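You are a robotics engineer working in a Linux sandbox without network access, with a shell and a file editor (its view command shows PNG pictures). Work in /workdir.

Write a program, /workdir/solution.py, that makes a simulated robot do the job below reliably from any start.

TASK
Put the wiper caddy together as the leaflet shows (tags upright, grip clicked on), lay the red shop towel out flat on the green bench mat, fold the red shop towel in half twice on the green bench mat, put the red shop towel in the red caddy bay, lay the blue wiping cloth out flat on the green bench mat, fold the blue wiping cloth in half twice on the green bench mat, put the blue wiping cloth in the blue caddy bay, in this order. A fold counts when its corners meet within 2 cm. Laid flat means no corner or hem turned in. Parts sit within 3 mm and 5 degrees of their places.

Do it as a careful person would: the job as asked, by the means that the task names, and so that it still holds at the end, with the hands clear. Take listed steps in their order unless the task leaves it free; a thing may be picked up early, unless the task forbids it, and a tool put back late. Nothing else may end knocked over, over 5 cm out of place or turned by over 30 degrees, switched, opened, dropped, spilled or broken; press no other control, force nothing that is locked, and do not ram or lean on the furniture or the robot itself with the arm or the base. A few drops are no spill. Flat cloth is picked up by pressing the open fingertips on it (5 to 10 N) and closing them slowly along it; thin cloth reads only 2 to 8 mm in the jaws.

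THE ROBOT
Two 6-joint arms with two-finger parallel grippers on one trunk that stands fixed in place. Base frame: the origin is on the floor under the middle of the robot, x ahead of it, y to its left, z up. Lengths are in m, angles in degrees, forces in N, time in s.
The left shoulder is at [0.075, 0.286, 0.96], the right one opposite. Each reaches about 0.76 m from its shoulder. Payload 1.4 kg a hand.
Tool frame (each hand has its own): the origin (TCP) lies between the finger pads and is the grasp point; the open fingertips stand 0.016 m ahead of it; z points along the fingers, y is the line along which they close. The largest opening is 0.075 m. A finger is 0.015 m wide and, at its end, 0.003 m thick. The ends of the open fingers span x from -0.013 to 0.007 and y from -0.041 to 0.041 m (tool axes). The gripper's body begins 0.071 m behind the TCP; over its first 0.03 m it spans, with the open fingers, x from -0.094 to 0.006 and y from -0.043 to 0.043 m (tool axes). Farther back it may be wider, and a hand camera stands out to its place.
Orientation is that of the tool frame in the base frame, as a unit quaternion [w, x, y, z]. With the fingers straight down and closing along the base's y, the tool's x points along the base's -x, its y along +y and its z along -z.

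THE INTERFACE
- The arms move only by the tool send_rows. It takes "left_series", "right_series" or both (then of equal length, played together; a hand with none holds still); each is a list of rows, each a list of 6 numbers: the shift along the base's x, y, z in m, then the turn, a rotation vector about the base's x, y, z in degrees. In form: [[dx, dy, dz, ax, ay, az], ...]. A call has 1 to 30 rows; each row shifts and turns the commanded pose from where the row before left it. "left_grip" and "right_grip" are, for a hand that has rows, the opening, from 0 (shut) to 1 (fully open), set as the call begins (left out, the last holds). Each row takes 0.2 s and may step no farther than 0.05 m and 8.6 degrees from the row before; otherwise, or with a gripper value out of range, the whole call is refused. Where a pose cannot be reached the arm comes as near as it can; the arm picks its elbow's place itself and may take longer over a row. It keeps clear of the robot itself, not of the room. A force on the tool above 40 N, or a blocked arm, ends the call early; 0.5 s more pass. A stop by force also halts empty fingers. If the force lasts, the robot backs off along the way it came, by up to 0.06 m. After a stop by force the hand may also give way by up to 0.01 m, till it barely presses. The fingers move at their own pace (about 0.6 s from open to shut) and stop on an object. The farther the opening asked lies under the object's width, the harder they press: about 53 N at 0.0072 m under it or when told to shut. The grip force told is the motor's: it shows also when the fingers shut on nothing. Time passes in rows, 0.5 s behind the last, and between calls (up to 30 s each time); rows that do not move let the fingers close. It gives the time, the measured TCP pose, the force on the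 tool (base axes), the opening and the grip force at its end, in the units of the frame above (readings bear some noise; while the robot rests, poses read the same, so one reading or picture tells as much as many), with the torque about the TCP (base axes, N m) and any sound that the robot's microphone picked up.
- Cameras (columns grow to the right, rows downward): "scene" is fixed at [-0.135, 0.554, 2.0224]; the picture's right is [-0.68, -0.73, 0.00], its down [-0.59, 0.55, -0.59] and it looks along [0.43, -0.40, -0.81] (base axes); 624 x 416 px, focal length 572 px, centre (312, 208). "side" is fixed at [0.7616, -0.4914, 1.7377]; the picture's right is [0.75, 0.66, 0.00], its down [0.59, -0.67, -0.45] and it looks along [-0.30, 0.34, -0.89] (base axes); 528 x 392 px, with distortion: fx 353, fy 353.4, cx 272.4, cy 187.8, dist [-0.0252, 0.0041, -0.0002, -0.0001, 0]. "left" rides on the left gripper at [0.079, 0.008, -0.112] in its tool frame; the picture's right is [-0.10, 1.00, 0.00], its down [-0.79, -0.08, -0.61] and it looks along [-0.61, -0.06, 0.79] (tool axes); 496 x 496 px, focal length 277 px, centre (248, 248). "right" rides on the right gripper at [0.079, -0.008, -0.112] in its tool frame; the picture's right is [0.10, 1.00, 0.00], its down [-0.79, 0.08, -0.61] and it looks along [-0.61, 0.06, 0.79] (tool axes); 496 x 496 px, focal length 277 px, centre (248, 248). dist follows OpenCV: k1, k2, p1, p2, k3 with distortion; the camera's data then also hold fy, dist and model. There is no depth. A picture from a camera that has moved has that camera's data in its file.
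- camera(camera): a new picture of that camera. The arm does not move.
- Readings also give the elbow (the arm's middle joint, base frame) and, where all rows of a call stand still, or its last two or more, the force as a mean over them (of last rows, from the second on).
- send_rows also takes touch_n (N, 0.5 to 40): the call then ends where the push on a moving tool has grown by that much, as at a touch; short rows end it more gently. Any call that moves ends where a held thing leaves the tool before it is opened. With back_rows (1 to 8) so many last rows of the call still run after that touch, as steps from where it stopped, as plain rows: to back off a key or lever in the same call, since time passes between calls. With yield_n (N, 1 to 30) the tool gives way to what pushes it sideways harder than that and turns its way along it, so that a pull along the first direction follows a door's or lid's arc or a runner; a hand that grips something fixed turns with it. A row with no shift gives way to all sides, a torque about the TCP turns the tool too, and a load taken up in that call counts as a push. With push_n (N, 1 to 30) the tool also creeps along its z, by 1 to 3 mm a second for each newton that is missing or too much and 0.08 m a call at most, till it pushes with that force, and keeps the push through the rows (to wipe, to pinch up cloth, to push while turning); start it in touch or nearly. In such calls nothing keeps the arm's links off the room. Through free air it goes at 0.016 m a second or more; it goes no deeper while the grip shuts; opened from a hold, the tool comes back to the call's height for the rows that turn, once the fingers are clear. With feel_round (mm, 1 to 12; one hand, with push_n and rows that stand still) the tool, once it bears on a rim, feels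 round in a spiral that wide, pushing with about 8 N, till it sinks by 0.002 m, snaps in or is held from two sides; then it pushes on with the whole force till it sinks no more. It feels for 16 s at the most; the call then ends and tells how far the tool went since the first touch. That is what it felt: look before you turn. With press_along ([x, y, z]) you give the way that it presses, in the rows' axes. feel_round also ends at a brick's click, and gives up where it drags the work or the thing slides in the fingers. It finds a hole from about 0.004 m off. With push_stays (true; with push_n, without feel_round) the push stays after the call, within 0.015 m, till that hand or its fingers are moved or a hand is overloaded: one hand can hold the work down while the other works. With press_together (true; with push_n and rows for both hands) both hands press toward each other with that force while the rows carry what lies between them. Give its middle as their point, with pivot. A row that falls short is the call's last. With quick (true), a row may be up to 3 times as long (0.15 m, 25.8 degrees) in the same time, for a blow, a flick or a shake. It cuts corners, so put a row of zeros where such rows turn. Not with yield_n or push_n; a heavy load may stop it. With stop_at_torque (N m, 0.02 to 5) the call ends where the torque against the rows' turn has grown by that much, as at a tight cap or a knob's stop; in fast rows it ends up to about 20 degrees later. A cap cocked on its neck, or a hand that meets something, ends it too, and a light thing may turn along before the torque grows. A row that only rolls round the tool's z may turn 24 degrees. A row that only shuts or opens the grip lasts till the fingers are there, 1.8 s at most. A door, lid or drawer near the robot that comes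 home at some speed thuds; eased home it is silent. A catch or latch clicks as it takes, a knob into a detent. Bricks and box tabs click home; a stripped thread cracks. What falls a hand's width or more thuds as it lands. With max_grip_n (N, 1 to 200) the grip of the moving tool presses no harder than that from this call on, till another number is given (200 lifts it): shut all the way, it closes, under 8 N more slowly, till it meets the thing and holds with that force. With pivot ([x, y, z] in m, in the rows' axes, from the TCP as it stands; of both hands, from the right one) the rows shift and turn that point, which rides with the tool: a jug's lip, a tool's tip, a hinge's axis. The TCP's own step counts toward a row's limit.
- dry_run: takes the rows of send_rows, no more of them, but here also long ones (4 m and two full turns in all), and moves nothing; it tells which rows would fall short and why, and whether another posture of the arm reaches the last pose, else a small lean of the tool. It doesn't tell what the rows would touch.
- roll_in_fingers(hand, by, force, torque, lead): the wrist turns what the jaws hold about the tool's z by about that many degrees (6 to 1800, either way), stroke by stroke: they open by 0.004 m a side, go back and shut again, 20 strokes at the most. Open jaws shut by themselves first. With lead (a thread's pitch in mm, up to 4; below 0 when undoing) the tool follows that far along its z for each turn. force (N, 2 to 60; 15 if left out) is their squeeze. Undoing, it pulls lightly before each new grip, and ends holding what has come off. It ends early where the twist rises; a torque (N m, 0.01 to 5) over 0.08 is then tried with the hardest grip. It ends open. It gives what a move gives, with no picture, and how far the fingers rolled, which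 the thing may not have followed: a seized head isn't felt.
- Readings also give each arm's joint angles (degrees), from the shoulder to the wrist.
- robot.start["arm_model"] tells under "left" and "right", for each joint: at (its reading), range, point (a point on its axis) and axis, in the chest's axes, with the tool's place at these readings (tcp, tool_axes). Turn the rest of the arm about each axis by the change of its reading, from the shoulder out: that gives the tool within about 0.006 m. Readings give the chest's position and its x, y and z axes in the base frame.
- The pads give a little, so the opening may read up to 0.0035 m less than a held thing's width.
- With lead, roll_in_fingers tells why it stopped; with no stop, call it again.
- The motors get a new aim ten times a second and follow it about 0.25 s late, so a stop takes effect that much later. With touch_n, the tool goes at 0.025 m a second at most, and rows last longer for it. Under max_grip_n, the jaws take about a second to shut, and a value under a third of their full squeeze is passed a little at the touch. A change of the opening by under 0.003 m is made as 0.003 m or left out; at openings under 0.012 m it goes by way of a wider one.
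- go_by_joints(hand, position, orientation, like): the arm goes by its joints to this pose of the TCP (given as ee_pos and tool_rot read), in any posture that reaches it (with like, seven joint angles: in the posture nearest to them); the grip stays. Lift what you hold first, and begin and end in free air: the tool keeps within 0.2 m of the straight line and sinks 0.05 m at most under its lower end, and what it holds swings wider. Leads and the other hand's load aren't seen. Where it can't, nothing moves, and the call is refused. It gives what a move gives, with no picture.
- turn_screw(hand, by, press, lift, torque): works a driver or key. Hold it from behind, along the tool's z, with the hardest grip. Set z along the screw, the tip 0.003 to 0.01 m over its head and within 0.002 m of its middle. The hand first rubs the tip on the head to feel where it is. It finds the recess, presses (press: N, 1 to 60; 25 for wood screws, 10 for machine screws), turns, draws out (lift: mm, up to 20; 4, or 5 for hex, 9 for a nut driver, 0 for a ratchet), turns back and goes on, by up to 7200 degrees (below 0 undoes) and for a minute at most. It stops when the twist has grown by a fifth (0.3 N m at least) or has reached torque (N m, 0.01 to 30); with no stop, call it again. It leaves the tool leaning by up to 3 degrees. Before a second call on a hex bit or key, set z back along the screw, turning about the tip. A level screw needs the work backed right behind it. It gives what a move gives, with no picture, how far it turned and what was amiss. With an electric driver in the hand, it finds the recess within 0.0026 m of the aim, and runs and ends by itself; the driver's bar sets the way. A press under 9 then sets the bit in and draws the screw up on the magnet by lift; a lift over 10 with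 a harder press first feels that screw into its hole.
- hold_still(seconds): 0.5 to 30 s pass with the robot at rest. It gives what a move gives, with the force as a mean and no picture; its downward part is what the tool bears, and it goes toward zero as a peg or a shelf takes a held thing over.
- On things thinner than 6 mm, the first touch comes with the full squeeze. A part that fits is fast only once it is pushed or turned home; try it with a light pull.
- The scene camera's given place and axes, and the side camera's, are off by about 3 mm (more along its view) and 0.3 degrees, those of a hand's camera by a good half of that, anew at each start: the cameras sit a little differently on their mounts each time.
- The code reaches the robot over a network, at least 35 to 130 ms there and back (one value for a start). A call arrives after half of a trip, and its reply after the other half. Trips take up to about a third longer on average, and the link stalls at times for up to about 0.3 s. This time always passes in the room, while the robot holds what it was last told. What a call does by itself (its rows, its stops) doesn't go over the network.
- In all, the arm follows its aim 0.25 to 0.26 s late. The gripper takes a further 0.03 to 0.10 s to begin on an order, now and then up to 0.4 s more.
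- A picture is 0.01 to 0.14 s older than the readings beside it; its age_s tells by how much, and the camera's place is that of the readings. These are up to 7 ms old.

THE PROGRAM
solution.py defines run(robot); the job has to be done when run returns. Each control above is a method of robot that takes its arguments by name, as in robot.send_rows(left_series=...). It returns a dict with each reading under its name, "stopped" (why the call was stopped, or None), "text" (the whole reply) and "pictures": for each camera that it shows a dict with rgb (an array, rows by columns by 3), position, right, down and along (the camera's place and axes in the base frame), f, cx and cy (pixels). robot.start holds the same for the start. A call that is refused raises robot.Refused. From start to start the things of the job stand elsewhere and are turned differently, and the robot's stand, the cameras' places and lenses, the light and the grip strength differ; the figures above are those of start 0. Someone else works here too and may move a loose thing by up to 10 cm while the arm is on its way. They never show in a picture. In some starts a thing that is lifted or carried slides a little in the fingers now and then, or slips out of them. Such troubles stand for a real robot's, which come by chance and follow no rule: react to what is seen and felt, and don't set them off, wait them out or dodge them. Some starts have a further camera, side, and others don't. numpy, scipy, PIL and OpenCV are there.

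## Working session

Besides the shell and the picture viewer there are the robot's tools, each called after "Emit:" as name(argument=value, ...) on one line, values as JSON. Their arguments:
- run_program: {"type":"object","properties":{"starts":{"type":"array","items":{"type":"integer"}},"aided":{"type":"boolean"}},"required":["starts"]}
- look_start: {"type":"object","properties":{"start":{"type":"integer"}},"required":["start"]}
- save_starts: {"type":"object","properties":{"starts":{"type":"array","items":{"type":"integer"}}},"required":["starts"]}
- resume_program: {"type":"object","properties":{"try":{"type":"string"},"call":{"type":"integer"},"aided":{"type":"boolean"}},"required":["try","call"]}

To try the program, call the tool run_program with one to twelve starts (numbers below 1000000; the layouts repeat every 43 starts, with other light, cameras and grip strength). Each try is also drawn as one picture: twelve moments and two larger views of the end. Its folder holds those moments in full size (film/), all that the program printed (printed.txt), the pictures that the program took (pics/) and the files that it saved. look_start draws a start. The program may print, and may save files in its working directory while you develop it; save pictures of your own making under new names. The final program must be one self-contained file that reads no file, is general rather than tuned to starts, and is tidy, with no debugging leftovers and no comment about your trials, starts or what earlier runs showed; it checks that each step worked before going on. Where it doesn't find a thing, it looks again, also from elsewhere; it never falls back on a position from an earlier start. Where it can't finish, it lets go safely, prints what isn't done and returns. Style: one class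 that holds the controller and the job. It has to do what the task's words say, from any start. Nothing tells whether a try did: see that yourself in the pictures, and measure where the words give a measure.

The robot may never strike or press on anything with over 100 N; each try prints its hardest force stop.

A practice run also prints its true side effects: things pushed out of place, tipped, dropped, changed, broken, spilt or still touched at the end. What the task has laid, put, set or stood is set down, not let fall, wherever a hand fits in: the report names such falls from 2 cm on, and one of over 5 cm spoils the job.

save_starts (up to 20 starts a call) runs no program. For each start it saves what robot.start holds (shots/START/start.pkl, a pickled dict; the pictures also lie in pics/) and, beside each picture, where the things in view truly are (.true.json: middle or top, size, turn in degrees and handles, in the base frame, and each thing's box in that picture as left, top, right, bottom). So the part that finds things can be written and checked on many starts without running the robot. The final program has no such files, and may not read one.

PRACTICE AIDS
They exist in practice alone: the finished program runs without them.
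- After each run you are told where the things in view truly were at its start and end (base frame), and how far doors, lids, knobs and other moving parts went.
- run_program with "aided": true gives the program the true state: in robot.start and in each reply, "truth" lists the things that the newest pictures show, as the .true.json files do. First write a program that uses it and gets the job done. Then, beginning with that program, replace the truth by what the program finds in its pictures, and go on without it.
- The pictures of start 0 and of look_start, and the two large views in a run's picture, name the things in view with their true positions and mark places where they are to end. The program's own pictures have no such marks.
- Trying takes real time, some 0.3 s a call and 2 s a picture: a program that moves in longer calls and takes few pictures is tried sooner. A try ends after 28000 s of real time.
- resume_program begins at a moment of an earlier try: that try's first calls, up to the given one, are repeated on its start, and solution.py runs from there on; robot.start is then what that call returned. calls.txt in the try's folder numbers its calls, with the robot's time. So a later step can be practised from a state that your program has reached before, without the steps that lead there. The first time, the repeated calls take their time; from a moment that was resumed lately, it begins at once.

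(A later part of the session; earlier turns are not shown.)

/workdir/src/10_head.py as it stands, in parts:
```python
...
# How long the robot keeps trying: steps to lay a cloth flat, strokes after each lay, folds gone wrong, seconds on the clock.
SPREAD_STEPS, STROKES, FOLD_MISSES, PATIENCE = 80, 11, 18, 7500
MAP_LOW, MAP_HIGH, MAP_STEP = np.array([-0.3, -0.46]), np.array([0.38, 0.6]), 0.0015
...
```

```bash
cd /workdir; for d in runs/066_start*; do echo -n "$d "; grep -h "### MARK" $d/dev.txt | tail -1 | tr '\n' ' '; stat -c %y $d/solution.py $d/film.png | cut -c12-19 | tr '\n' ' '; echo; done; sed -i 's/80, 11, 18, 7500/80, 11, 18, 7200/' src/10_head.py; python3 dev/strip.py; cp solution.py bak/solution_067.py
```

```text
runs/066_start392 ### MARK seen call 707 real 3258 sim 1191.0 20:14:17 00:00:00 
runs/066_start398 ### MARK seen call 837 real 4013 sim 1432.0 20:14:16 00:00:00 
runs/066_start399 ### MARK seen call 450 real 1923 sim 678.8 20:14:21 00:00:00 
runs/066_start400 ### MARK seen call 832 real 4046 sim 1382.4 20:13:43 00:00:00 
runs/066_start402 ### MARK seen call 910 real 4413 sim 1469.9 20:13:42 00:00:00 
runs/066_start411 ### MARK seen call 799 real 3670 sim 1393.4 20:14:18 00:00:00 
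runs/066_start412 ### MARK seen call 798 real 3908 sim 1380.7 20:14:21 00:00:00 
runs/066_start413 ### MARK seen call 798 real 3947 sim 1364.3 20:13:45 00:00:00 
runs/066_start415 ### MARK seen call 838 real 4109 sim 1429.3 20:13:43 00:00:00 
runs/066_start416 ### MARK seen call 839 real 3873 sim 1399.6 20:14:22 00:00:00 
runs/066_start417 ### MARK seen call 616 real 3029 sim 1049.8 20:13:43 00:00:00 
runs/066_start418 ### MARK seen call 797 real 3837 sim 1389.2 20:13:41 00:00:00 
unused globals []
unused attrs {'__init__'} unknown attrs set()
work unused set() unknown {'trouble'}
2184 lines; longest 150 ; over 135: 13
```

Emit:
run_program(starts=[32,33,34,35,36,37,38,39,40,41,42], aided=false)

```text
start 32: the program ran to its end; ended at 2695 s after 1505 calls; force stops 4, the hardest at 40 N; side effects: none; picture: runs/067_start32/film.png
truly, at the start (base frame, m): divider middle [0.322, -0.552, 0.788], turned 10.0 degrees; red tag middle [0.48, -0.516, 0.781], turned -5.0 degrees; blue tag middle [0.698, -0.439, 0.781], turned -10.0 degrees; carry grip middle [0.579, -0.172, 0.753], turned -65.0 degrees; red shop towel middle [0.293, 0.334, 0.756], its own corners [[0.334, 0.325, 0.741], [0.36, 0.269, 0.743], [0.192, 0.356, 0.741], [0.269, 0.427, 0.753]], 24% lying open; green bench mat top [0.375, -0.05, 0.742], turned -90.0 degrees; red caddy bay top [0.318, -0.355, 0.744], turned -90.0 degrees; blue wiping cloth middle [0.546, 0.308, 0.757], its own corners [[0.472, 0.276, 0.741], [0.51, 0.215, 0.747], [0.548, 0.216, 0.741], [0.522, 0.432, 0.741]], 26% lying open; blue caddy bay top [0.512, -0.355, 0.744], turned -90.0 degrees; divider stand middle [0.322, -0.552, 0.753], turned 10.0 degrees; first tag stand middle [0.48, -0.516,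 0.753], turned -5.0 degrees; wiper caddy middle [0.415, -0.351, 0.765], turned -90.0 degrees
truly, at the end (base frame, m): divider middle [0.415, -0.355, 0.786], turned -90.0 degrees; red tag middle [0.315, -0.252, 0.779], turned 0.0 degrees; blue tag middle [0.515, -0.252, 0.779], turned 0.0 degrees; carry grip middle [0.415, -0.355, 0.827], turned 90.0 degrees; red shop towel middle [0.307, -0.353, 0.749], its own corners [[0.244, -0.294, 0.752], [0.237, -0.289, 0.749], [0.24, -0.289, 0.745], [0.256, -0.307, 0.747]], 27% lying open; green bench mat top [0.375, -0.05, 0.742], turned -90.0 degrees; red caddy bay top [0.318, -0.355, 0.744], turned -90.0 degrees; blue wiping cloth middle [0.508, -0.354, 0.751], its own corners [[0.458, -0.279, 0.76], [0.462, -0.279, 0.745], [0.453, -0.283, 0.745], [0.462, -0.292, 0.763]], 25% lying open; blue caddy bay top [0.512, -0.355, 0.744], turned -90.0 degrees; divider stand middle [0.321, -0.549, 0.753], turned 10.0 degrees; wiper caddy middle [0.415, -0.351, 0.765], turned -90.0 degrees; first tag stand middle [0.48, -0.516, 0.753], turned -5.0 degrees
The caddy is put together and both cloths lie folded in their bays.

start 33: the program ran to its end; ended at 2368 s after 1288 calls; force stops 4, the hardest at 57 N; side effects: none; picture: runs/067_start33/film.png
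truly, at the start (base frame, m): divider middle [0.357, -0.477, 0.788], turned 10.0 degrees; red tag middle [0.526, -0.46, 0.781], turned 15.0 degrees; blue tag middle [0.63, -0.476, 0.781], turned -35.0 degrees; carry grip middle [0.761, -0.215, 0.753], turned -137.0 degrees; red shop towel middle [0.385, 0.289, 0.757], its own corners [[0.419, 0.305, 0.741], [0.476, 0.258, 0.749], [0.305, 0.289, 0.741], [0.35, 0.367, 0.741]], 26% lying open; green bench mat top [0.425, 0.0, 0.742], turned -90.0 degrees; red caddy bay top [0.368, -0.305, 0.744], turned -90.0 degrees; blue wiping cloth middle [0.614, 0.335, 0.757], its own corners [[0.542, 0.321, 0.741], [0.595, 0.242, 0.741], [0.572, 0.234, 0.742], [0.628, 0.473, 0.741]], 30% lying open; blue caddy bay top [0.562, -0.305, 0.744], turned -90.0 degrees; divider stand middle [0.357, -0.477, 0.753], turned 10.0 degrees; first tag stand middle [0.526, -0.46, 0.753], turned 15.0 degrees; wiper caddy middle [0.465, -0.301, 0.765], turned -90.0 degrees; return spring middle [0.435, -0.853, 0.746], turned -90.0 degrees; second tag stand middle [0.63, -0.476, 0.753], turned -35.0 degrees
truly, at the end (base frame, m): divider middle [0.465, -0.306, 0.786], turned -90.0 degrees; red tag middle [0.364, -0.203, 0.779], turned 0.0 degrees; blue tag middle [0.565, -0.203, 0.779], turned 0.0 degrees; carry grip middle [0.465, -0.306, 0.827], turned 90.0 degrees; red shop towel middle [0.361, -0.308, 0.749], its own corners [[0.301, -0.244, 0.745], [0.3, -0.246, 0.76], [0.296, -0.243, 0.753], [0.306, -0.237, 0.745]], 27% lying open; green bench mat top [0.425, 0.0, 0.742], turned -90.0 degrees; red caddy bay top [0.368, -0.305, 0.744], turned -90.0 degrees; blue wiping cloth middle [0.45, -0.005, 0.751], its own corners [[0.448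, -0.128, 0.784], [0.459, -0.107, 0.74], [0.496, 0.111, 0.744], [0.426, 0.133, 0.761]], 33% lying open; blue caddy bay top [0.562, -0.305, 0.744], turned -90.0 degrees; divider stand middle [0.357, -0.474, 0.753], turned 10.0 degrees; wiper caddy middle [0.465, -0.301, 0.765], turned -90.0 degrees; first tag stand middle [0.525, -0.458, 0.753], turned 16.0 degrees; second tag stand middle [0.63, -0.475, 0.753], turned -35.0 degrees
Stopped: the blue cloth does not come to lie flat. Not done: lay flat, fold and stow the blue cloth

start 34: the program ran to its end; ended at 374 s after 214 calls; force stops 0; side effects: none; picture: runs/067_start34/film.png
truly, at the start (base frame, m): divider middle [0.35, -0.498, 0.788], turned -11.0 degrees; red tag middle [0.518, -0.467, 0.781], turned 0.0 degrees; blue tag middle [0.725, -0.336, 0.781], turned -3.0 degrees; carry grip middle [0.631, -0.074, 0.753], turned 68.0 degrees; red shop towel middle [0.381, 0.307, 0.755], its own corners [[0.42, 0.311, 0.741], [0.465, 0.24, 0.749], [0.273, 0.306, 0.741], [0.336, 0.396, 0.742]], 28% lying open; green bench mat top [0.425, 0.0, 0.742], turned -90.0 degrees; red caddy bay top [0.368, -0.305, 0.744], turned -90.0 degrees; blue wiping cloth middle [0.608, 0.346, 0.757], its own corners [[0.557, 0.317, 0.741], [0.633, 0.262, 0.741], [0.58, 0.231, 0.763], [0.563, 0.443, 0.741]], 31% lying open; blue caddy bay top [0.562, -0.305, 0.744], turned -90.0 degrees; divider stand middle [0.35, -0.498, 0.753], turned -11.0 degrees; wiper caddy middle [0.465, -0.301, 0.765], turned -90.0 degrees; first tag stand middle [0.518, -0.467, 0.753], turned 0.0 degrees
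truly, at the end (base frame, m): divider middle [0.464, -0.306, 0.786], turned 90.0 degrees; red tag middle [0.364, -0.202, 0.787], turned 0.0 degrees; blue tag middle [0.725, -0.336, 0.781], turned -3.0 degrees; carry grip middle [0.464, -0.306, 0.827], turned 90.0 degrees; red shop towel middle [0.381, 0.307, 0.755], its own corners [[0.42, 0.311, 0.741], [0.465, 0.24, 0.749], [0.273, 0.306, 0.741], [0.336, 0.396, 0.742]], 28% lying open; green bench mat top [0.425, 0.0, 0.742], turned -90.0 degrees; red caddy bay top [0.368, -0.305, 0.744], turned -90.0 degrees; blue wiping cloth middle [0.608, 0.346, 0.757], its own corners [[0.557, 0.317, 0.741], [0.633, 0.262, 0.741], [0.58, 0.231, 0.763], [0.563, 0.443, 0.741]], 31% lying open; blue caddy bay top [0.562, -0.305, 0.744], turned -90.0 degrees; divider stand middle [0.35, -0.497, 0.753], turned -11.0 degrees; wiper caddy middle [0.465, -0.301, 0.765], turned -90.0 degrees; first tag stand middle [0.518, -0.469, 0.753], turned 0.0 degrees
Stopped: the red tag is not to be found. Not done: fit the red tag; fit the blue tag; lay flat, fold and stow the red cloth; lay flat, fold and stow the blue cloth

start 35: the program ran to its end; ended at 1132 s after 665 calls; force stops 0; side effects: none; picture: runs/067_start35/film.png
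truly, at the start (base frame, m): divider middle [0.357, -0.453, 0.788], turned 2.0 degrees; red tag middle [0.521, -0.451, 0.781], turned 3.0 degrees; blue tag middle [0.616, -0.483, 0.781], turned -2.0 degrees; carry grip middle [0.664, -0.051, 0.753], turned -82.0 degrees; red shop towel middle [0.346, 0.32, 0.755], its own corners [[0.394, 0.326, 0.741], [0.416, 0.24, 0.751], [0.243, 0.346, 0.741], [0.336, 0.415, 0.745]], 27% lying open; green bench mat top [0.425, 0.0, 0.742], turned -90.0 degrees; red caddy bay top [0.368, -0.305, 0.744], turned -90.0 degrees; blue wiping cloth middle [0.632, 0.343, 0.76], its own corners [[0.557, 0.337, 0.741], [0.577, 0.256, 0.745], [0.625, 0.261, 0.741], [0.651, 0.461, 0.744]], 22% lying open; blue caddy bay top [0.562, -0.305, 0.744], turned -90.0 degrees; divider stand middle [0.357, -0.453, 0.753], turned 2.0 degrees; first tag stand middle [0.521, -0.451, 0.753], turned 3.0 degrees; wiper caddy middle [0.465, -0.301, 0.765], turned -90.0 degrees; second tag stand middle [0.616, -0.483, 0.753], turned -2.0 degrees
truly, at the end (base frame, m): divider middle [0.465, -0.305, 0.786], turned 90.0 degrees; red tag middle [0.365, -0.203, 0.779], turned 0.0 degrees; blue tag middle [0.565, -0.202, 0.779], turned 0.0 degrees; carry grip middle [0.465, -0.305, 0.827], turned 90.0 degrees; red shop towel middle [0.362, -0.293, 0.752], its own corners [[0.295, -0.229, 0.745], [0.297, -0.237, 0.759], [0.299, -0.234, 0.745], [0.307, -0.227, 0.75]], 26% lying open; green bench mat top [0.425, 0.0, 0.742], turned -90.0 degrees; red caddy bay top [0.368, -0.305, 0.744], turned -90.0 degrees; blue wiping cloth middle [0.561, -0.306, 0.749], its own corners [[0.5, -0.236, 0.75], [0.502, -0.237, 0.752], [0.496, -0.242, 0.745], [0.502,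 -0.236, 0.749]], 26% lying open; blue caddy bay top [0.562, -0.305, 0.744], turned -90.0 degrees; divider stand middle [0.357, -0.45, 0.753], turned 2.0 degrees; wiper caddy middle [0.465, -0.301, 0.765], turned -90.0 degrees; first tag stand middle [0.52, -0.449, 0.753], turned 3.0 degrees; second tag stand middle [0.616, -0.482, 0.753], turned -2.0 degrees
The caddy is put together and both cloths lie folded in their bays.

start 36: the program ran to its end; ended at 2433 s after 1359 calls; force stops 1, the hardest at 40 N; side effects: none; picture: runs/067_start36/film.png
truly, at the start (base frame, m): divider middle [0.371, -0.498, 0.788], turned 16.0 degrees; red tag middle [0.528, -0.469, 0.781], turned 5.0 degrees; blue tag middle [0.621, -0.455, 0.781], turned -11.0 degrees; carry grip middle [0.606, -0.148, 0.754], turned -151.0 degrees; red shop towel middle [0.361, 0.341, 0.759], its own corners [[0.396, 0.367, 0.741], [0.458, 0.306, 0.748], [0.282, 0.343, 0.741], [0.327, 0.413, 0.742]], 26% lying open; green bench mat top [0.425, 0.0, 0.742], turned -90.0 degrees; red caddy bay top [0.368, -0.305, 0.744], turned -90.0 degrees; blue wiping cloth middle [0.575, 0.344, 0.762], its own corners [[0.493, 0.305, 0.741], [0.556, 0.249, 0.741], [0.595, 0.258, 0.741], [0.554, 0.464, 0.741]], 23% lying open; blue caddy bay top [0.562, -0.305, 0.744], turned -90.0 degrees; divider stand middle [0.371, -0.498, 0.753], turned 16.0 degrees; wiper caddy middle [0.465, -0.301, 0.765], turned -90.0 degrees; first tag stand middle [0.528, -0.469, 0.753], turned 5.0 degrees; second tag stand middle [0.621, -0.455, 0.753], turned -11.0 degrees
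truly, at the end (base frame, m): divider middle [0.465, -0.306, 0.786], turned -90.0 degrees; red tag middle [0.365, -0.202, 0.779], turned 0.0 degrees; blue tag middle [0.565, -0.202, 0.779], turned 0.0 degrees; carry grip middle [0.465, -0.306, 0.827], turned 90.0 degrees; red shop towel middle [0.36, -0.302, 0.749], its own corners [[0.297, -0.23, 0.745], [0.303, -0.238, 0.761], [0.294, -0.24, 0.745], [0.301, -0.232, 0.745]], 25% lying open; green bench mat top [0.425, 0.0, 0.742], turned -90.0 degrees; red caddy bay top [0.368, -0.305, 0.744], turned -90.0 degrees; blue wiping cloth middle [0.553, -0.294, 0.751], its own corners [[0.497, -0.227, 0.748], [0.495, -0.233, 0.749], [0.485, -0.233, 0.763], [0.493, -0.226, 0.764]], 25% lying open; blue caddy bay top [0.562, -0.305, 0.744], turned -90.0 degrees; divider stand middle [0.371, -0.498, 0.753], turned 17.0 degrees; wiper caddy middle [0.465, -0.301, 0.765], turned -90.0 degrees; first tag stand middle [0.528, -0.469, 0.753], turned 6.0 degrees; second tag stand middle [0.621, -0.456, 0.753], turned -11.0 degrees
The caddy is put together and both cloths lie folded in their bays.

start 37: the program ran to its end; ended at 2652 s after 1503 calls; force stops 0; side effects: none; picture: runs/067_start37/film.png
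truly, at the start (base frame, m): divider middle [0.361, -0.564, 0.788], turned 4.0 degrees; red tag middle [0.521, -0.561, 0.781], turned 20.0 degrees; blue tag middle [0.751, -0.449, 0.781], turned -36.0 degrees; carry grip middle [0.661, -0.141, 0.753], turned -83.0 degrees; red shop towel middle [0.381, 0.21, 0.758], its own corners [[0.412, 0.226, 0.741], [0.483, 0.183, 0.757], [0.283, 0.167, 0.741], [0.317, 0.273, 0.742]], 26% lying open; green bench mat top [0.425, -0.1, 0.742], turned -90.0 degrees; red caddy bay top [0.368, -0.405, 0.744], turned -90.0 degrees; blue wiping cloth middle [0.578, 0.252, 0.756], its own corners [[0.513, 0.231, 0.741], [0.594, 0.161, 0.741], [0.507, 0.259, 0.749], [0.56, 0.383, 0.741]], 30% lying open; blue caddy bay top [0.562, -0.405, 0.744], turned -90.0 degrees; wiper caddy middle [0.465, -0.401, 0.765], turned -90.0 degrees; divider stand middle [0.361, -0.564, 0.753], turned 4.0 degrees
truly, at the end (base frame, m): divider middle [0.465, -0.406, 0.786], turned -90.0 degrees; red tag middle [0.365, -0.303, 0.779], turned 180.0 degrees; blue tag middle [0.565, -0.303, 0.779], turned 0.0 degrees; carry grip middle [0.465, -0.406, 0.827], turned -90.0 degrees; red shop towel middle [0.361, -0.41, 0.752], its own corners [[0.297, -0.335, 0.745], [0.315, -0.339, 0.752], [0.315, -0.348, 0.75], [0.302, -0.342, 0.752]], 27% lying open; green bench mat top [0.425, -0.1, 0.742], turned -90.0 degrees; red caddy bay top [0.368, -0.405, 0.744], turned -90.0 degrees; blue wiping cloth middle [0.387, -0.091, 0.746], its own corners [[0.32, -0.21, 0.752], [0.325, -0.209, 0.749], [0.316, 0.022, 0.743], [0.316, 0.028, 0.745]], 46% lying open; blue caddy bay top [0.562, -0.405, 0.744], turned -90.0 degrees; divider stand middle [0.361, -0.563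, 0.753], turned 4.0 degrees; wiper caddy middle [0.465, -0.401, 0.765], turned -90.0 degrees; first tag stand middle [0.518, -0.558, 0.753], turned 34.0 degrees; orange lead middle [0.48, 0.675, 0.743]
Stopped: the blue cloth does not come to lie flat. Not done: lay flat, fold and stow the blue cloth

start 38: the program ran to its end; ended at 1412 s after 812 calls; force stops 1, the hardest at 40 N; side effects: none; picture: runs/067_start38/film.png
truly, at the start (base frame, m): divider middle [0.297, -0.568, 0.788], turned -1.0 degrees; red tag middle [0.473, -0.555, 0.781], turned 1.0 degrees; blue tag middle [0.663, -0.531, 0.781], turned 2.0 degrees; carry grip middle [0.553, -0.2, 0.754], turned 124.0 degrees; red shop towel middle [0.32, 0.201, 0.756], its own corners [[0.365, 0.196, 0.741], [0.388, 0.132, 0.741], [0.251, 0.234, 0.741], [0.317, 0.292, 0.742]], 27% lying open; green bench mat top [0.375, -0.1, 0.742], turned -90.0 degrees; red caddy bay top [0.318, -0.405, 0.744], turned -90.0 degrees; blue wiping cloth middle [0.549, 0.222, 0.758], its own corners [[0.49, 0.201, 0.748], [0.575, 0.134, 0.741], [0.525, 0.113, 0.741], [0.493, 0.323, 0.741]], 27% lying open; blue caddy bay top [0.512, -0.405, 0.744], turned -90.0 degrees; divider stand middle [0.297, -0.568, 0.753], turned -1.0 degrees; wiper caddy middle [0.415, -0.401, 0.765], turned -90.0 degrees; first tag stand middle [0.473, -0.555, 0.753], turned 1.0 degrees
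truly, at the end (base frame, m): divider middle [0.415, -0.405, 0.786], turned -90.0 degrees; red tag middle [0.315, -0.302, 0.779], turned 0.0 degrees; blue tag middle [0.515, -0.302, 0.779], turned 0.0 degrees; carry grip middle [0.415, -0.405, 0.827], turned -90.0 degrees; red shop towel middle [0.315, -0.406, 0.748], its own corners [[0.253, -0.347, 0.761], [0.255, -0.349, 0.747], [0.249, -0.339, 0.749], [0.248, -0.341, 0.758]], 27% lying open; green bench mat top [0.375, -0.1, 0.742], turned -90.0 degrees; red caddy bay top [0.318, -0.405, 0.744], turned -90.0 degrees; blue wiping cloth middle [0.502, -0.411, 0.752], its own corners [[0.449, -0.347, 0.745], [0.446, -0.342, 0.752], [0.445, -0.337, 0.745], [0.452, -0.34, 0.745]], 25% lying open; blue caddy bay top [0.512, -0.405, 0.744], turned -90.0 degrees; divider stand middle [0.297, -0.566, 0.753], turned -1.0 degrees; wiper caddy middle [0.415, -0.401, 0.765], turned -90.0 degrees; first tag stand middle [0.472, -0.553, 0.753], turned 1.0 degrees; orange lead middle [0.43, 0.675, 0.743]; orange plug middle [0.562, 0.652, 0.747], turned -90.0 degrees
The caddy is put together and both cloths lie folded in their bays.

start 39: the program ran to its end; ended at 2536 s after 1344 calls; force stops 0; side effects: none; picture: runs/067_start39/film.png
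truly, at the start (base frame, m): divider middle [0.358, -0.499, 0.788], turned -32.0 degrees; red tag middle [0.512, -0.447, 0.781], turned 6.0 degrees; blue tag middle [0.661, -0.482, 0.781], turned 15.0 degrees; carry grip middle [0.642, -0.037, 0.753], turned 100.0 degrees; red shop towel middle [0.343, 0.328, 0.759], its own corners [[0.381, 0.351, 0.741], [0.431, 0.284, 0.748], [0.301, 0.334, 0.741], [0.309, 0.407, 0.741]], 26% lying open; green bench mat top [0.425, 0.0, 0.742], turned -90.0 degrees; red caddy bay top [0.368, -0.305, 0.744], turned -90.0 degrees; blue wiping cloth middle [0.63, 0.349, 0.76], its own corners [[0.568, 0.303, 0.741], [0.654, 0.26, 0.754], [0.683, 0.329, 0.763], [0.563, 0.448, 0.741]], 21% lying open; blue caddy bay top [0.562, -0.305, 0.744], turned -90.0 degrees; divider stand middle [0.358, -0.499, 0.753], turned -32.0 degrees; first tag stand middle [0.512, -0.447, 0.753], turned 6.0 degrees; wiper caddy middle [0.465, -0.301, 0.765], turned -90.0 degrees
truly, at the end (base frame, m): divider middle [0.464, -0.305, 0.786], turned 90.0 degrees; red tag middle [0.365, -0.203, 0.779], turned 0.0 degrees; blue tag middle [0.565, -0.202, 0.779], turned 0.0 degrees; carry grip middle [0.464, -0.305, 0.827], turned 90.0 degrees; red shop towel middle [0.365, -0.31, 0.749], its own corners [[0.31, -0.236, 0.745], [0.305, -0.251, 0.745], [0.297, -0.249, 0.756], [0.31, -0.241, 0.758]], 28% lying open; green bench mat top [0.425, 0.0, 0.742], turned -90.0 degrees; red caddy bay top [0.368, -0.305, 0.744], turned -90.0 degrees; blue wiping cloth middle [0.563, -0.309, 0.749], its own corners [[0.503, -0.24, 0.752], [0.504, -0.243, 0.747], [0.497, -0.244, 0.762], [0.515, -0.248, 0.755]], 26% lying open; blue caddy bay top [0.562, -0.305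, 0.744], turned -90.0 degrees; divider stand middle [0.357, -0.5, 0.753], turned -32.0 degrees; wiper caddy middle [0.465, -0.301, 0.765], turned -90.0 degrees; first tag stand middle [0.512, -0.448, 0.753], turned 6.0 degrees
The caddy is put together and both cloths lie folded in their bays.

start 40: the program ran to its end; ended at 1487 s after 1414 calls; force stops 1, the hardest at 60 N; side effects: none; picture: runs/067_start40/film.png
truly, at the start (base frame, m): divider middle [0.372, -0.459, 0.788], turned 1.0 degrees; red tag middle [0.521, -0.492, 0.781], turned 0.0 degrees; blue tag middle [0.679, -0.459, 0.781], turned 30.0 degrees; carry grip middle [0.649, -0.1, 0.753], turned -129.0 degrees; red shop towel middle [0.364, 0.301, 0.757], its own corners [[0.413, 0.313, 0.741], [0.453, 0.254, 0.745], [0.286, 0.285, 0.741], [0.331, 0.386, 0.741]], 28% lying open; green bench mat top [0.425, 0.0, 0.742], turned -90.0 degrees; red caddy bay top [0.368, -0.305, 0.744], turned -90.0 degrees; blue wiping cloth middle [0.556, 0.337, 0.756], its own corners [[0.493, 0.31, 0.741], [0.595, 0.24, 0.741], [0.56, 0.251, 0.777], [0.5, 0.442, 0.741]], 28% lying open; blue caddy bay top [0.562, -0.305, 0.744], turned -90.0 degrees; divider stand middle [0.372, -0.459, 0.753], turned 1.0 degrees; wiper caddy middle [0.465, -0.301, 0.765], turned -90.0 degrees; first tag stand middle [0.521, -0.492, 0.753], turned 0.0 degrees
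truly, at the end (base frame, m): divider middle [0.465, -0.305, 0.786], turned -90.0 degrees; red tag middle [0.365, -0.203, 0.779], turned 0.0 degrees; blue tag middle [0.565, -0.203, 0.779], turned 0.0 degrees; carry grip middle [0.465, -0.305, 0.827], turned 90.0 degrees; red shop towel middle [0.396, 0.05, 0.745], its own corners [[0.368, -0.1, 0.752], [0.305, 0.167, 0.754], [0.302, 0.171, 0.743], [0.374, -0.083, 0.745]], 51% lying open; green bench mat top [0.425, 0.0, 0.742], turned -90.0 degrees; red caddy bay top [0.368, -0.305, 0.744], turned -90.0 degrees; blue wiping cloth middle [0.556, 0.337, 0.756], its own corners [[0.493, 0.31, 0.741], [0.595, 0.24, 0.741], [0.56, 0.251, 0.777], [0.5, 0.442, 0.741]], 28% lying open; blue caddy bay top [0.562, -0.305, 0.744], turned -90.0 degrees; wiper caddy middle [0.465, -0.301, 0.765], turned -90.0 degrees
Stopped: the red cloth does not come to lie flat. Not done: lay flat, fold and stow the red cloth; lay flat, fold and stow the blue cloth

start 41: the program ran to its end; ended at 1037 s after 610 calls; force stops 0; side effects: none; picture: runs/067_start41/film.png
truly, at the start (base frame, m): divider middle [0.361, -0.486, 0.788], turned -10.0 degrees; red tag middle [0.514, -0.482, 0.781], turned -8.0 degrees; blue tag middle [0.62, -0.505, 0.781], turned 1.0 degrees; carry grip middle [0.773, -0.333, 0.753], turned -156.0 degrees; red shop towel middle [0.371, 0.27, 0.758], its own corners [[0.401, 0.287, 0.741], [0.463, 0.243, 0.751], [0.298, 0.291, 0.741], [0.309, 0.326, 0.744]], 23% lying open; green bench mat top [0.425, 0.0, 0.742], turned -90.0 degrees; red caddy bay top [0.368, -0.305, 0.744], turned -90.0 degrees; blue wiping cloth middle [0.605, 0.35, 0.758], its own corners [[0.533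, 0.328, 0.741], [0.584, 0.257, 0.741], [0.602, 0.251, 0.741], [0.588, 0.478, 0.741]], 26% lying open; blue caddy bay top [0.562, -0.305, 0.744], turned -90.0 degrees; divider stand middle [0.361, -0.486, 0.753], turned -10.0 degrees; first tag stand middle [0.514, -0.482, 0.753], turned -8.0 degrees; wiper caddy middle [0.465, -0.301, 0.765], turned -90.0 degrees; second tag stand middle [0.62, -0.505, 0.753], turned 1.0 degrees
truly, at the end (base frame, m): divider middle [0.465, -0.306, 0.786], turned -90.0 degrees; red tag middle [0.365, -0.202, 0.779], turned 0.0 degrees; blue tag middle [0.565, -0.203, 0.779], turned 0.0 degrees; carry grip middle [0.465, -0.306, 0.827], turned 90.0 degrees; red shop towel middle [0.36, -0.294, 0.749], its own corners [[0.291, -0.234, 0.745], [0.302, -0.227, 0.755], [0.294, -0.228, 0.747], [0.296, -0.229, 0.746]], 25% lying open; green bench mat top [0.425, 0.0, 0.742], turned -90.0 degrees; red caddy bay top [0.368, -0.305, 0.744], turned -90.0 degrees; blue wiping cloth middle [0.558, -0.294, 0.749], its own corners [[0.497, -0.226, 0.746], [0.499, -0.231, 0.745], [0.488, -0.233, 0.757], [0.492, -0.231, 0.756]], 27% lying open; blue caddy bay top [0.562, -0.305, 0.744], turned -90.0 degrees; divider stand middle [0.361, -0.485, 0.753], turned -10.0 degrees; wiper caddy middle [0.465, -0.301, 0.765], turned -90.0 degrees; first tag stand middle [0.514, -0.484, 0.753], turned -9.0 degrees; second tag stand middle [0.62, -0.507, 0.753], turned 1.0 degrees
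The caddy is put together and both cloths lie folded in their bays.

start 42: the program ran to its end; ended at 163 s after 76 calls; force stops 0; side effects: none; picture: runs/067_start42/film.png
truly, at the start (base frame, m): divider middle [0.369, -0.479, 0.788], turned 9.0 degrees; red tag middle [0.522, -0.494, 0.781], turned 6.0 degrees; blue tag middle [0.616, -0.474, 0.781], turned 14.0 degrees; carry grip middle [0.705, -0.376, 0.753], turned 95.0 degrees; red shop towel middle [0.356, 0.273, 0.757], its own corners [[0.392, 0.306, 0.741], [0.458, 0.255, 0.746], [0.268, 0.281, 0.741], [0.292, 0.337, 0.748]], 25% lying open; green bench mat top [0.425, 0.0, 0.742], turned -90.0 degrees; red caddy bay top [0.368, -0.305, 0.744], turned -90.0 degrees; blue wiping cloth middle [0.569, 0.321, 0.759], its own corners [[0.507, 0.315, 0.741], [0.55, 0.232, 0.741], [0.566, 0.229, 0.788], [0.563, 0.45, 0.741]], 24% lying open; blue caddy bay top [0.562, -0.305, 0.744], turned -90.0 degrees; divider stand middle [0.369, -0.479, 0.753], turned 9.0 degrees; first tag stand middle [0.522, -0.494, 0.753], turned 6.0 degrees; wiper caddy middle [0.465, -0.301, 0.765], turned -90.0 degrees; return spring middle [0.435, -0.853, 0.746], turned -90.0 degrees; second tag stand middle [0.616, -0.474, 0.753], turned 14.0 degrees
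truly, at the end (base frame, m): divider middle [0.465, -0.306, 0.786], turned -90.0 degrees; red tag middle [0.522, -0.494, 0.781], turned 6.0 degrees; blue tag middle [0.616, -0.474, 0.781], turned 14.0 degrees; carry grip middle [0.705, -0.376, 0.753], turned 95.0 degrees; red shop towel middle [0.356, 0.273, 0.757], its own corners [[0.392, 0.306, 0.741], [0.458, 0.255, 0.746], [0.268, 0.281, 0.741], [0.292, 0.337, 0.748]], 25% lying open; green bench mat top [0.425, 0.0, 0.742], turned -90.0 degrees; red caddy bay top [0.368, -0.305, 0.744], turned -90.0 degrees; blue wiping cloth middle [0.569, 0.321, 0.759], its own corners [[0.507, 0.315, 0.741], [0.55, 0.232, 0.741], [0.566, 0.229, 0.788], [0.563, 0.45, 0.741]], 24% lying open; blue caddy bay top [0.562, -0.305, 0.744], turned -90.0 degrees; divider stand middle [0.369, -0.476, 0.753], turned 9.0 degrees; wiper caddy middle [0.465, -0.301, 0.765], turned -90.0 degrees; first tag stand middle [0.522, -0.494, 0.753], turned 6.0 degrees; second tag stand middle [0.616, -0.474, 0.753], turned 14.0 degrees
Stopped: the grip is out of reach. Not done: fit the grip; fit the red tag; fit the blue tag; lay flat, fold and stow the red cloth; lay flat, fold and stow the blue cloth
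```

```bash
cd /workdir; python3 - <<'E'
import numpy as np, itertools
D={'32r':[[0.244,-0.294,0.752],[0.237,-0.289,0.749],[0.24,-0.289,0.745],[0.256,-0.307,0.747]],'32b':[[0.458,-0.279,0.76],[0.462,-0.279,0.745],[0.453,-0.283,0.745],[0.462,-0.292,0.763]],
'33r':[[0.301,-0.244,0.745],[0.3,-0.246,0.76],[0.296,-0.243,0.753],[0.306,-0.237,0.745]],
'35r':[[0.295,-0.229,0.745],[0.297,-0.237,0.759],[0.299,-0.234,0.745],[0.307,-0.227,0.75]],'35b':[[0.5,-0.236,0.75],[0.502,-0.237,0.752],[0.496,-0.242,0.745],[0.502,-0.236,0.749]],
'36r':[[0.297,-0.23,0.745],[0.303,-0.238,0.761],[0.294,-0.24,0.745],[0.301,-0.232,0.745]],'36b':[[0.497,-0.227,0.748],[0.495,-0.233,0.749],[0.485,-0.233,0.763],[0.493,-0.226,0.764]],
'37r':[[0.297,-0.335,0.745],[0.315,-0.339,0.752],[0.315,-0.348,0.75],[0.302,-0.342,0.752]],
'38r':[[0.253,-0.347,0.761],[0.255,-0.349,0.747],[0.249,-0.339,0.749],[0.248,-0.341,0.758]],'38b':[[0.449,-0.347,0.745],[0.446,-0.342,0.752],[0.445,-0.337,0.745],[0.452,-0.34,0.745]],
'39r':[[0.31,-0.236,0.745],[0.305,-0.251,0.745],[0.297,-0.249,0.756],[0.31,-0.241,0.758]],'39b':[[0.503,-0.24,0.752],[0.504,-0.243,0.747],[0.497,-0.244,0.762],[0.515,-0.248,0.755]],
'41r':[[0.291,-0.234,0.745],[0.302,-0.227,0.755],[0.294,-0.228,0.747],[0.296,-0.229,0.746]],'41b':[[0.497,-0.226,0.746],[0.499,-0.231,0.745],[0.488,-0.233,0.757],[0.492,-0.231,0.756]]}
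for k,v in D.items():
    v=np.array(v); print(k,'3D %.1f  plan %.1f'%(max(np.linalg.norm(a-b) for a,b in itertools.combinations(v,2))*1e3,max(np.linalg.norm((a-b)[:2]) for a,b in itertools.combinations(v,2))*1e3))
E
for s in 34 42 40; do ls runs/067_start$s runs/067_start$s/pics | tail -22 | tr '\n' ' '; echo; done; tail -45 runs/067_start34/calls.txt | tr '\n' ';'; n=$(grep -n "def gap_to_things" solution.py | cut -d: -f1); m=$(grep -n "def assemble" solution.py | cut -d: -f1); sed -n "${n},$((n+215))p" solution.py
```

```text
32r 3D 26.2  plan 26.2
32b 3D 22.2  plan 13.6
33r 3D 18.5  plan 11.7
35r 3D 16.8  plan 14.1
35b 3D 10.5  plan 8.5
36r 3D 18.9  plan 10.6
36b 3D 20.1  plan 13.4
37r 3D 22.8  plan 22.2
38r 3D 15.3  plan 11.7
38b 3D 10.8  plan 10.8
39r 3D 21.4  plan 18.4
39b 3D 19.7  plan 18.4
41r 3D 16.4  plan 13.0
41b 3D 16.4  plan 11.4
226_right.json 226_right.png 228_right.json 228_right.png 231_right.json 231_right.png 233_right.json 233_right.png 235_right.json 235_right.png 237_right.json 237_right.png 239_right.json 239_right.png 241_right.json 241_right.png 243_right.json 243_right.png 246_right.json 246_right.png 248_right.json 248_right.png 
051_right.json 051_right.png 058_right.json 058_right.png 066_right.json 066_right.png 067_right.json 067_right.png 070_left.json 070_left.png 071_right.json 071_right.png 075_right.json 075_right.png 084_right.json 084_right.png 087_right.json 087_right.png 090_right.json 090_right.png 092_right.json 092_right.png 
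977_right.json 977_right.png 979_left.json 979_left.png 981_left.json 981_left.png 983_left.json 983_left.png 985_left.json 985_left.png 987_left.json 987_left.png 989_left.json 989_left.png 994_left.json 994_left.png 995_right.json 995_right.png 997_left.json 997_left.png 999_left.json 999_left.png 
170 290.3 s send_rows;171 290.3 s camera;172 293.2 s send_rows;173 293.3 s camera;174 300.8 s send_rows;175 300.8 s camera;176 303.8 s send_rows;177 303.8 s camera;178 307.5 s send_rows;179 307.6 s camera;180 309.6 s send_rows;181 309.6 s camera;182 311.9 s send_rows;183 311.9 s camera;184 314.2 s send_rows;185 314.3 s camera;186 316.3 s send_rows;187 316.4 s camera;188 320.9 s send_rows;189 321.0 s camera;190 323.9 s send_rows;191 323.9 s camera;192 332.9 s send_rows;193 332.9 s camera;194 335.8 s send_rows;195 335.9 s camera;196 340.8 s send_rows;197 340.9 s camera;198 342.7 s send_rows;199 342.8 s camera;200 345.1 s send_rows;201 345.1 s camera;202 347.4 s send_rows;203 347.4 s camera;204 349.5 s send_rows;205 349.6 s camera;206 354.8 s send_rows;207 354.8 s camera;208 357.7 s send_rows;209 357.7 s camera;210 366.7 s send_rows;211 366.8 s camera;212 369.7 s send_rows;213 369.8 s camera;214 374.2 s send_rows;    def gap_to_things(self, hand, pose, opening, but=None):
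        """The least distance from a hand to the caddy and the parts, and from all but its fingers to the bench."""
        centres, radii = (values[6:] for values in self.balls(hand, pose))
        jaws = jaw_points(pose, opening)
        boxes = [(compose(self.caddy, (np.array(foot), np.eye(3))), size) for foot, size in CADDY_WALLS]
        boxes += [(self.leaflet, LEAFLET_SIZE)] + [(place, PART_SIZE[name]) for name, place in self.parts.items() if name != but]
        return min((centres[:, 2] - radii).min(),
                   *(min(box_gap(jaws, *box).min(), (box_gap(centres, *box) - radii).min()) for box in boxes))

    def fly(self, goals, height=0.15, **options):
        """Move the hands to their poses over the top of everything on the bench."""
        return self.move({hand: [(at_height(position, max(position[2], height)), rotation)
                                 for position, rotation in (self.aim(hand), goal)] + [goal]
                          for hand, goal in goals.items()}, **options)

    def places_on_bench(self, low, high, step):
        """A grid of points on the bench, the mat and the caddy's floor, and how far outside the caddy each lies."""
        places = level_grid(low, high, step, 0.0).reshape(-1, 3)
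        outside = (abs(carried(inverse(self.caddy), places)[:, :2]) - CADDY_HALF).max(1)
        places[:, 2] = np.where(outside < 0, PATCH_TOP, MAT_TOP * (abs(places).max(1) < MAT_HALF))
        return places, outside

    def find_part(self, name):
        """Search the bench for a part, and make sure of it from close by; gives the close views."""
        places, outside = self.places_on_bench((-0.18, -0.59), (0.45, 0.2), 0.004)
        beyond = carried(inverse(self.leaflet), places)
        left = (beyond[:, 0] < 0.02) | (abs(beyond[:, 1]) > LEAFLET_SIZE[1] / 2 - 0.02)
        in_the_open = (beyond[:, 0] < -0.01) | (beyond[:, 1] < -0.35)
        for attempt in range(4):
            if attempt or not self.overview:
                self.overview = []
                for target, yaw in OVERVIEW:
                    self.fly({'right': self.view_pose('right', target, 0.4, yaw + 12 * attempt, 26)}, openings={'right': 0.0})
                    self.overview.append(self.look('right'))
            for roll, where in ((0, places[left & (outside > 0.01)] + PART_FOOT[name] * Z),
                                (PART_ROLLS[name][0], places[left & in_the_open])):
                place = search_part(name, self.overview, where, roll)[0]
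                views = self.inspect_part(name, place)
                if views:
                    return views
                if attempt:
                    left &= length((places - carried(place, PART_SIZE[name][2] / 2 * Z))[:, :2]) > 0.03
        raise RuntimeError(f'the {name} is not to be found')

    def inspect_part(self, name, place):
        """Fix a part's pose, standing or fallen, from two close views; gives them, or None if the part is not there."""
        views = []
        middle = carried(place, PART_SIZE[name][2] / 2 * Z)
        for off in (-45, 15):
            self.fly({'right': self.view_pose('right', middle * [1, 1, 2], 0.24, self.bearing('right', middle) + off, 28)},
                     openings={'right': 0.03})
            views.append(self.look('right'))
        place, match = search_part(name, views, self.places_on_bench(middle - 0.015, middle + 0.015, 0.003)[0] + PART_FOOT[name] * Z)
        near = self.places_on_bench(middle - 0.03, middle + 0.03, 0.004)[0]
        fits = [(*search_part(name, views, near, roll), roll) for roll in PART_ROLLS[name]]
        fallen, fallen_match, _ = max(fits, key=lambda fit: fit[1] + 0.04 * (fit[2] > 75))
        if fallen_match > max(match + 0.02, PART_MATCH + 0.18 * (name == 'divider')) and fallen[1][2, 2] < 0.96:
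            place = lettering_up(name, views, fallen) if 'tag' in name else fallen
        elif match < PART_MATCH:
            return None
        self.parts[name] = place
        return views

    def plan_grasp(self, name):
        """The right hand's most upright pose, and its opening, for taking a part across its thickness."""
        place, size = self.parts[name], PART_SIZE[name]
        if name == 'grip':
            choices = itertools.product(range(-24, 65, 4), range(-32, 33, 4), (0, 15, -15, 30, -30, 42, -42, 54, -54),
                                        (0, 0.015, 0.028), (0.021, 0.016, 0.01))
        else:
            choices = itertools.product(range(-24, 67, 3), [0], range(-15, 16, 5), (0, 0.008, 0.015), (0.48 * size[2], 0.027, 0.017))
        choices = sorted(choices, key=lambda c: np.hypot(c[0], 1.5 * c[1]) + abs(c[2]) + 700 * c[3] - 2500 * c[4])
        for (lean, roll, skew, nearer, overlap), way in itertools.product(choices, (0, 180)):
            rotation = turn(Z, way + skew) @ turn(X, roll) @ hand_rotation(0, lean)
            tips = at_height(0.006 * rotation[:, 2] - nearer * toward(way), size[2] - overlap)
            pose = compose(place, (tips - FINGERTIP * rotation[:, 2], rotation))
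            if arm_joints('right', compose(self.bench, pose))[1] < -0.12:
                continue
            path = [pose, shifted(pose, 0.03 * Z), shifted(pose, -0.02 * pose[1][:, 2])]
            if min(self.room('right', p) for p in path) > 3:
                opening = next((width for width in np.arange(size[1] + 0.015, FULL_OPENING, 0.004)
                                if box_gap(jaw_points(pose, width), place, size).min() > 0.003), None)
                if (opening and jaw_points(pose, opening)[:, 2].min() > 0.003
                        and all(self.gap_to_things('right', p, opening, name) > 0.003 for p in path)):
                    return pose, opening
        raise RuntimeError(f'the {name} is out of reach')

    def holds_part(self, name):
        return -0.0036 < self.opening('right') - PART_SIZE[name][1] < 0.006

    def take_part(self, name, views, wary):
        """Grasp a part and lift it clear; gives its pose in the right hand, or None if that failed.
        When wary, the hand stays off unless its last look shows the part still there."""
        grasp, opening = self.plan_grasp(name)
        back = -grasp[1][:, 2]
        self.fly({'right': shifted(grasp, 0.02 * back + 0.035 * Z)}, openings={'right': opening}, max_grip_n=200)
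        views = views + [self.look('right')]
        planned = self.parts[name]
        if wary and fit_standing_part(name, views[-1:], planned)[1] < PART_MATCH / 2:
            return None
        place = fit_standing_part(name, views, planned)[0]
        grasp = compose(place, compose(inverse(planned), grasp))
        self.move({'right': shifted(grasp, 0.02 * back + 0.012 * Z)}, speed=0.06)
        self.move_on({'right': grasp}, speed=0.04)
        held = compose(inverse(self.pose('right')), place)
        self.set_fingers({'right': 0.0})
        if self.holds_part(name) and abs(held[1][1, 0]) < 0.35:
            if self.shift(['right'], 0.035 * Z, speed=0.05) and self.holds_part(name):
                del self.parts[name]
                return held
        self.set_fingers({'right': self.opening('right') + 0.015})
        self.shift(['right'], 0.02 * back + 0.03 * Z, speed=0.08)
        return None

    def take_fallen(self, hand, name):
        """Grasp a fallen part in any way, the right hand rather from its top and the left from its foot;
        gives its pose in the hand, or None if that failed."""
        place, choices = self.parts[name], []
        floor = min(carried(place, part_pieces(name, fallen=True)[0])[:, 2].min(), PATCH_TOP)
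        for (point, across, width), way, lean in itertools.product(part_holds(name), (1, -1), range(-55, 56, 5)):
            closing, opening = way * place[1] @ across, min(width + 0.017, FULL_OPENING)
            down = unit(closing[2] * closing - Z)
            rotation = np.c_[np.cross(closing, down), closing, down] @ turn(Y, lean)
            pose = carried(place, point) - (FINGERTIP - 0.005 - PART_SIZE[name][1] / 4) * rotation[:, 2], rotation
            sunk = max(0, floor - jaw_points(pose, opening)[:, 2].min())
            if sunk < 0.009 and down[2] < -0.6:
                cost = (rotation[2, 2] + place[1][:, 2] @ rotation @ [0, 0.01, -0.28 * SIDE[hand]]
                        + (pose[0] - place[0]) @ rotation[:, 0] / 2)
                choices.append((cost, shifted(pose, sunk * Z), opening))
        for _, grasp, opening in sorted(choices, key=lambda choice: choice[0]):
            path = [shifted(grasp, -back * grasp[1][:, 2]) for back in (0.04, 0.014, 0)]
            if all(self.room(hand, pose) > 3 and self.gap_to_things(hand, pose, opening, name) > 0.001 for pose in path):
                break
        else:
            return self.slide_clear(name)
        self.fly({hand: path[0]}, openings={hand: opening}, max_grip_n=200)
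        self.move({hand: path[1]}, speed=0.06)
        self.press({hand: grasp}, 1.0)
        held = compose(inverse(self.pose(hand)), place)
        self.set_fingers({hand: 0.0})
        if self.opening(hand) > 0.001:
            del self.parts[name]
            return held
        self.move({hand: path[0]}, openings={hand: opening})
        return None

    def slide_clear(self, name):
        """Set the right fingertips on a fallen part and slide it, past the caddy's walls, toward the middle
        of the bay that it lies in, or else toward the open bench on its side of the caddy."""
        middle = carried(self.parts[name], PART_SIZE[name][2] / 2 * Z)
        within, ahead = carried(inverse(self.caddy), middle), self.bearing('right', middle)
        in_bay = np.all(abs(within[:2]) < CADDY_HALF)
        goal = carried(self.caddy, np.sign(within[0]) * 0.09 * X if in_bay else (0.27 if within[1] > 0 else -0.19) * Y - 0.04 * X)
        stances = sorted(itertools.product(range(-20, 71, 6), range(-105, 106, 21)), key=lambda c: abs(c[0]) + abs(c[1]) / 4)
        for swerve in self.random.uniform(-25, 25) + np.array([0, 25, -25, 50, -50, 75, -75, 100, -100]):
            way = turn(Z, swerve) @ (goal - middle) * [1, 1, 0]
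            points = [middle + 0.008 * unit(way), middle + (0.008 + min(length(way), 0.06)) * unit(way)]
            if not in_bay and np.all(abs(carried(inverse(self.caddy), points[1])[:2]) < CADDY_HALF + 0.03):
                continue
            for lean, off in stances:
                rotation = hand_rotation(ahead + off, lean, ahead)
                path = [(point + PART_SIZE[name][1] / 2 * Z - FINGERTIP * rotation[:, 2], rotation) for point in points]
                if all(self.room('right', pose) > 3 and self.gap_to_things('right', pose, 0, name) > 0.002 for pose in path):
                    self.fly({'right': shifted(path[0], 0.1 * Z)})
                    self.stroke([{'right': path}], 0.0, 3.0)
                    self.parts[name] = shifted(self.parts[name], 0.7 * (points[1] - points[0]))
                    return None
        raise RuntimeError(f'the {name} has fallen where it cannot be reached')

    def hand_over(self, name):
        """Tip up a part that lies on the mat with the left hand, and take it with the right;
        gives its pose in that hand, or None if that failed."""
        self.park('right')
        held = self.take_fallen('left', name)
        if not held:
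            self.park('left')
            return None
        place = np.array([-0.02, 0.02, {'divider': 0.008, 'grip': 0.06}.get(name, 0.04)]), turn(X, 40 if name == 'grip' else 50)
        poses = [compose(place, inverse(compose(held, (np.zeros(3), turn(Z, way))))) for way in (0, 180)]
        pose = min(poses, key=lambda pose: pose[1][2, 2])
        self.move({'left': pose}, speed=0.04, spin=18)
        if self.opening('left') > 0.012:
            grasp = shifted(compose(place, top_grasp(name)), self.pose('left')[0] - pose[0] + 0.005 * (name != 'divider') * place[1][:, 2])
            self.fly({'right': shifted(grasp, -0.05 * grasp[1][:, 2])}, openings={'right': PART_SIZE[name][1] + 0.028})
            self.move({'right': grasp}, speed=0.05)
            self.set_fingers({'right': 0.0})
        self.set_fingers({'left': self.opening('left') + 0.016})
        self.shift(['left'], -0.06 * pose[1][:, 2], speed=0.08)
        self.park('left')
        return self.show_part(name, inverse(top_grasp(name))) if self.holds_part(name) else None

    def set_on_mat(self, name, held, roll):
        """Set the part in the right hand down on the mat with its top rolled so far toward the right,
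        or as nearly so as the hand can."""
        opening = self.opening('right')
        choices = itertools.product(range(-130, 131, 5), range(-180, 180, 10), (0, 180))
        for off, yaw, way in sorted(choices, key=lambda choice: 20 * abs(choice[0]) + abs(choice[1])):
            rotation = turn(Z, yaw) @ turn(X, roll + off) @ turn(Z, way)
            place = shifted(resting(name, rotation), np.array([0, -0.03, MAT_TOP]))
            pose = compose(place, inverse(held))
            if pose[1][2, 2] < -0.36 and self.room('right', pose) > 3 and self.trunk_gap('right', pose) > 0.02:
                pose = shifted(pose, max(0, MAT_TOP - jaw_points(pose, opening)[:, 2].min()) * Z)
                if self.gap_to_things('right', pose, opening) > 0.002:
                    break
        self.fly({'right': shifted(pose, 0.012 * Z)})
        if self.opening('right') > 0.001:
            self.move_on({'right': shifted(pose, -0.002 * Z)}, speed=0.03)
            self.set_fingers({'right': opening + 0.014})
            self.shift(['right'], -0.04 * pose[1][:, 2] * [1, 1, pose[1][2, 2] < -0.6], speed=0.08)
            self.parts[name] = place

    def handy_place(self, height):
        """An upright pose over the mat that the right hand reaches with ease."""
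        return np.array([0.41 - self.bench[0][0], -0.08, height]), np.eye(3)

    def take_anew(self, name, held):
```

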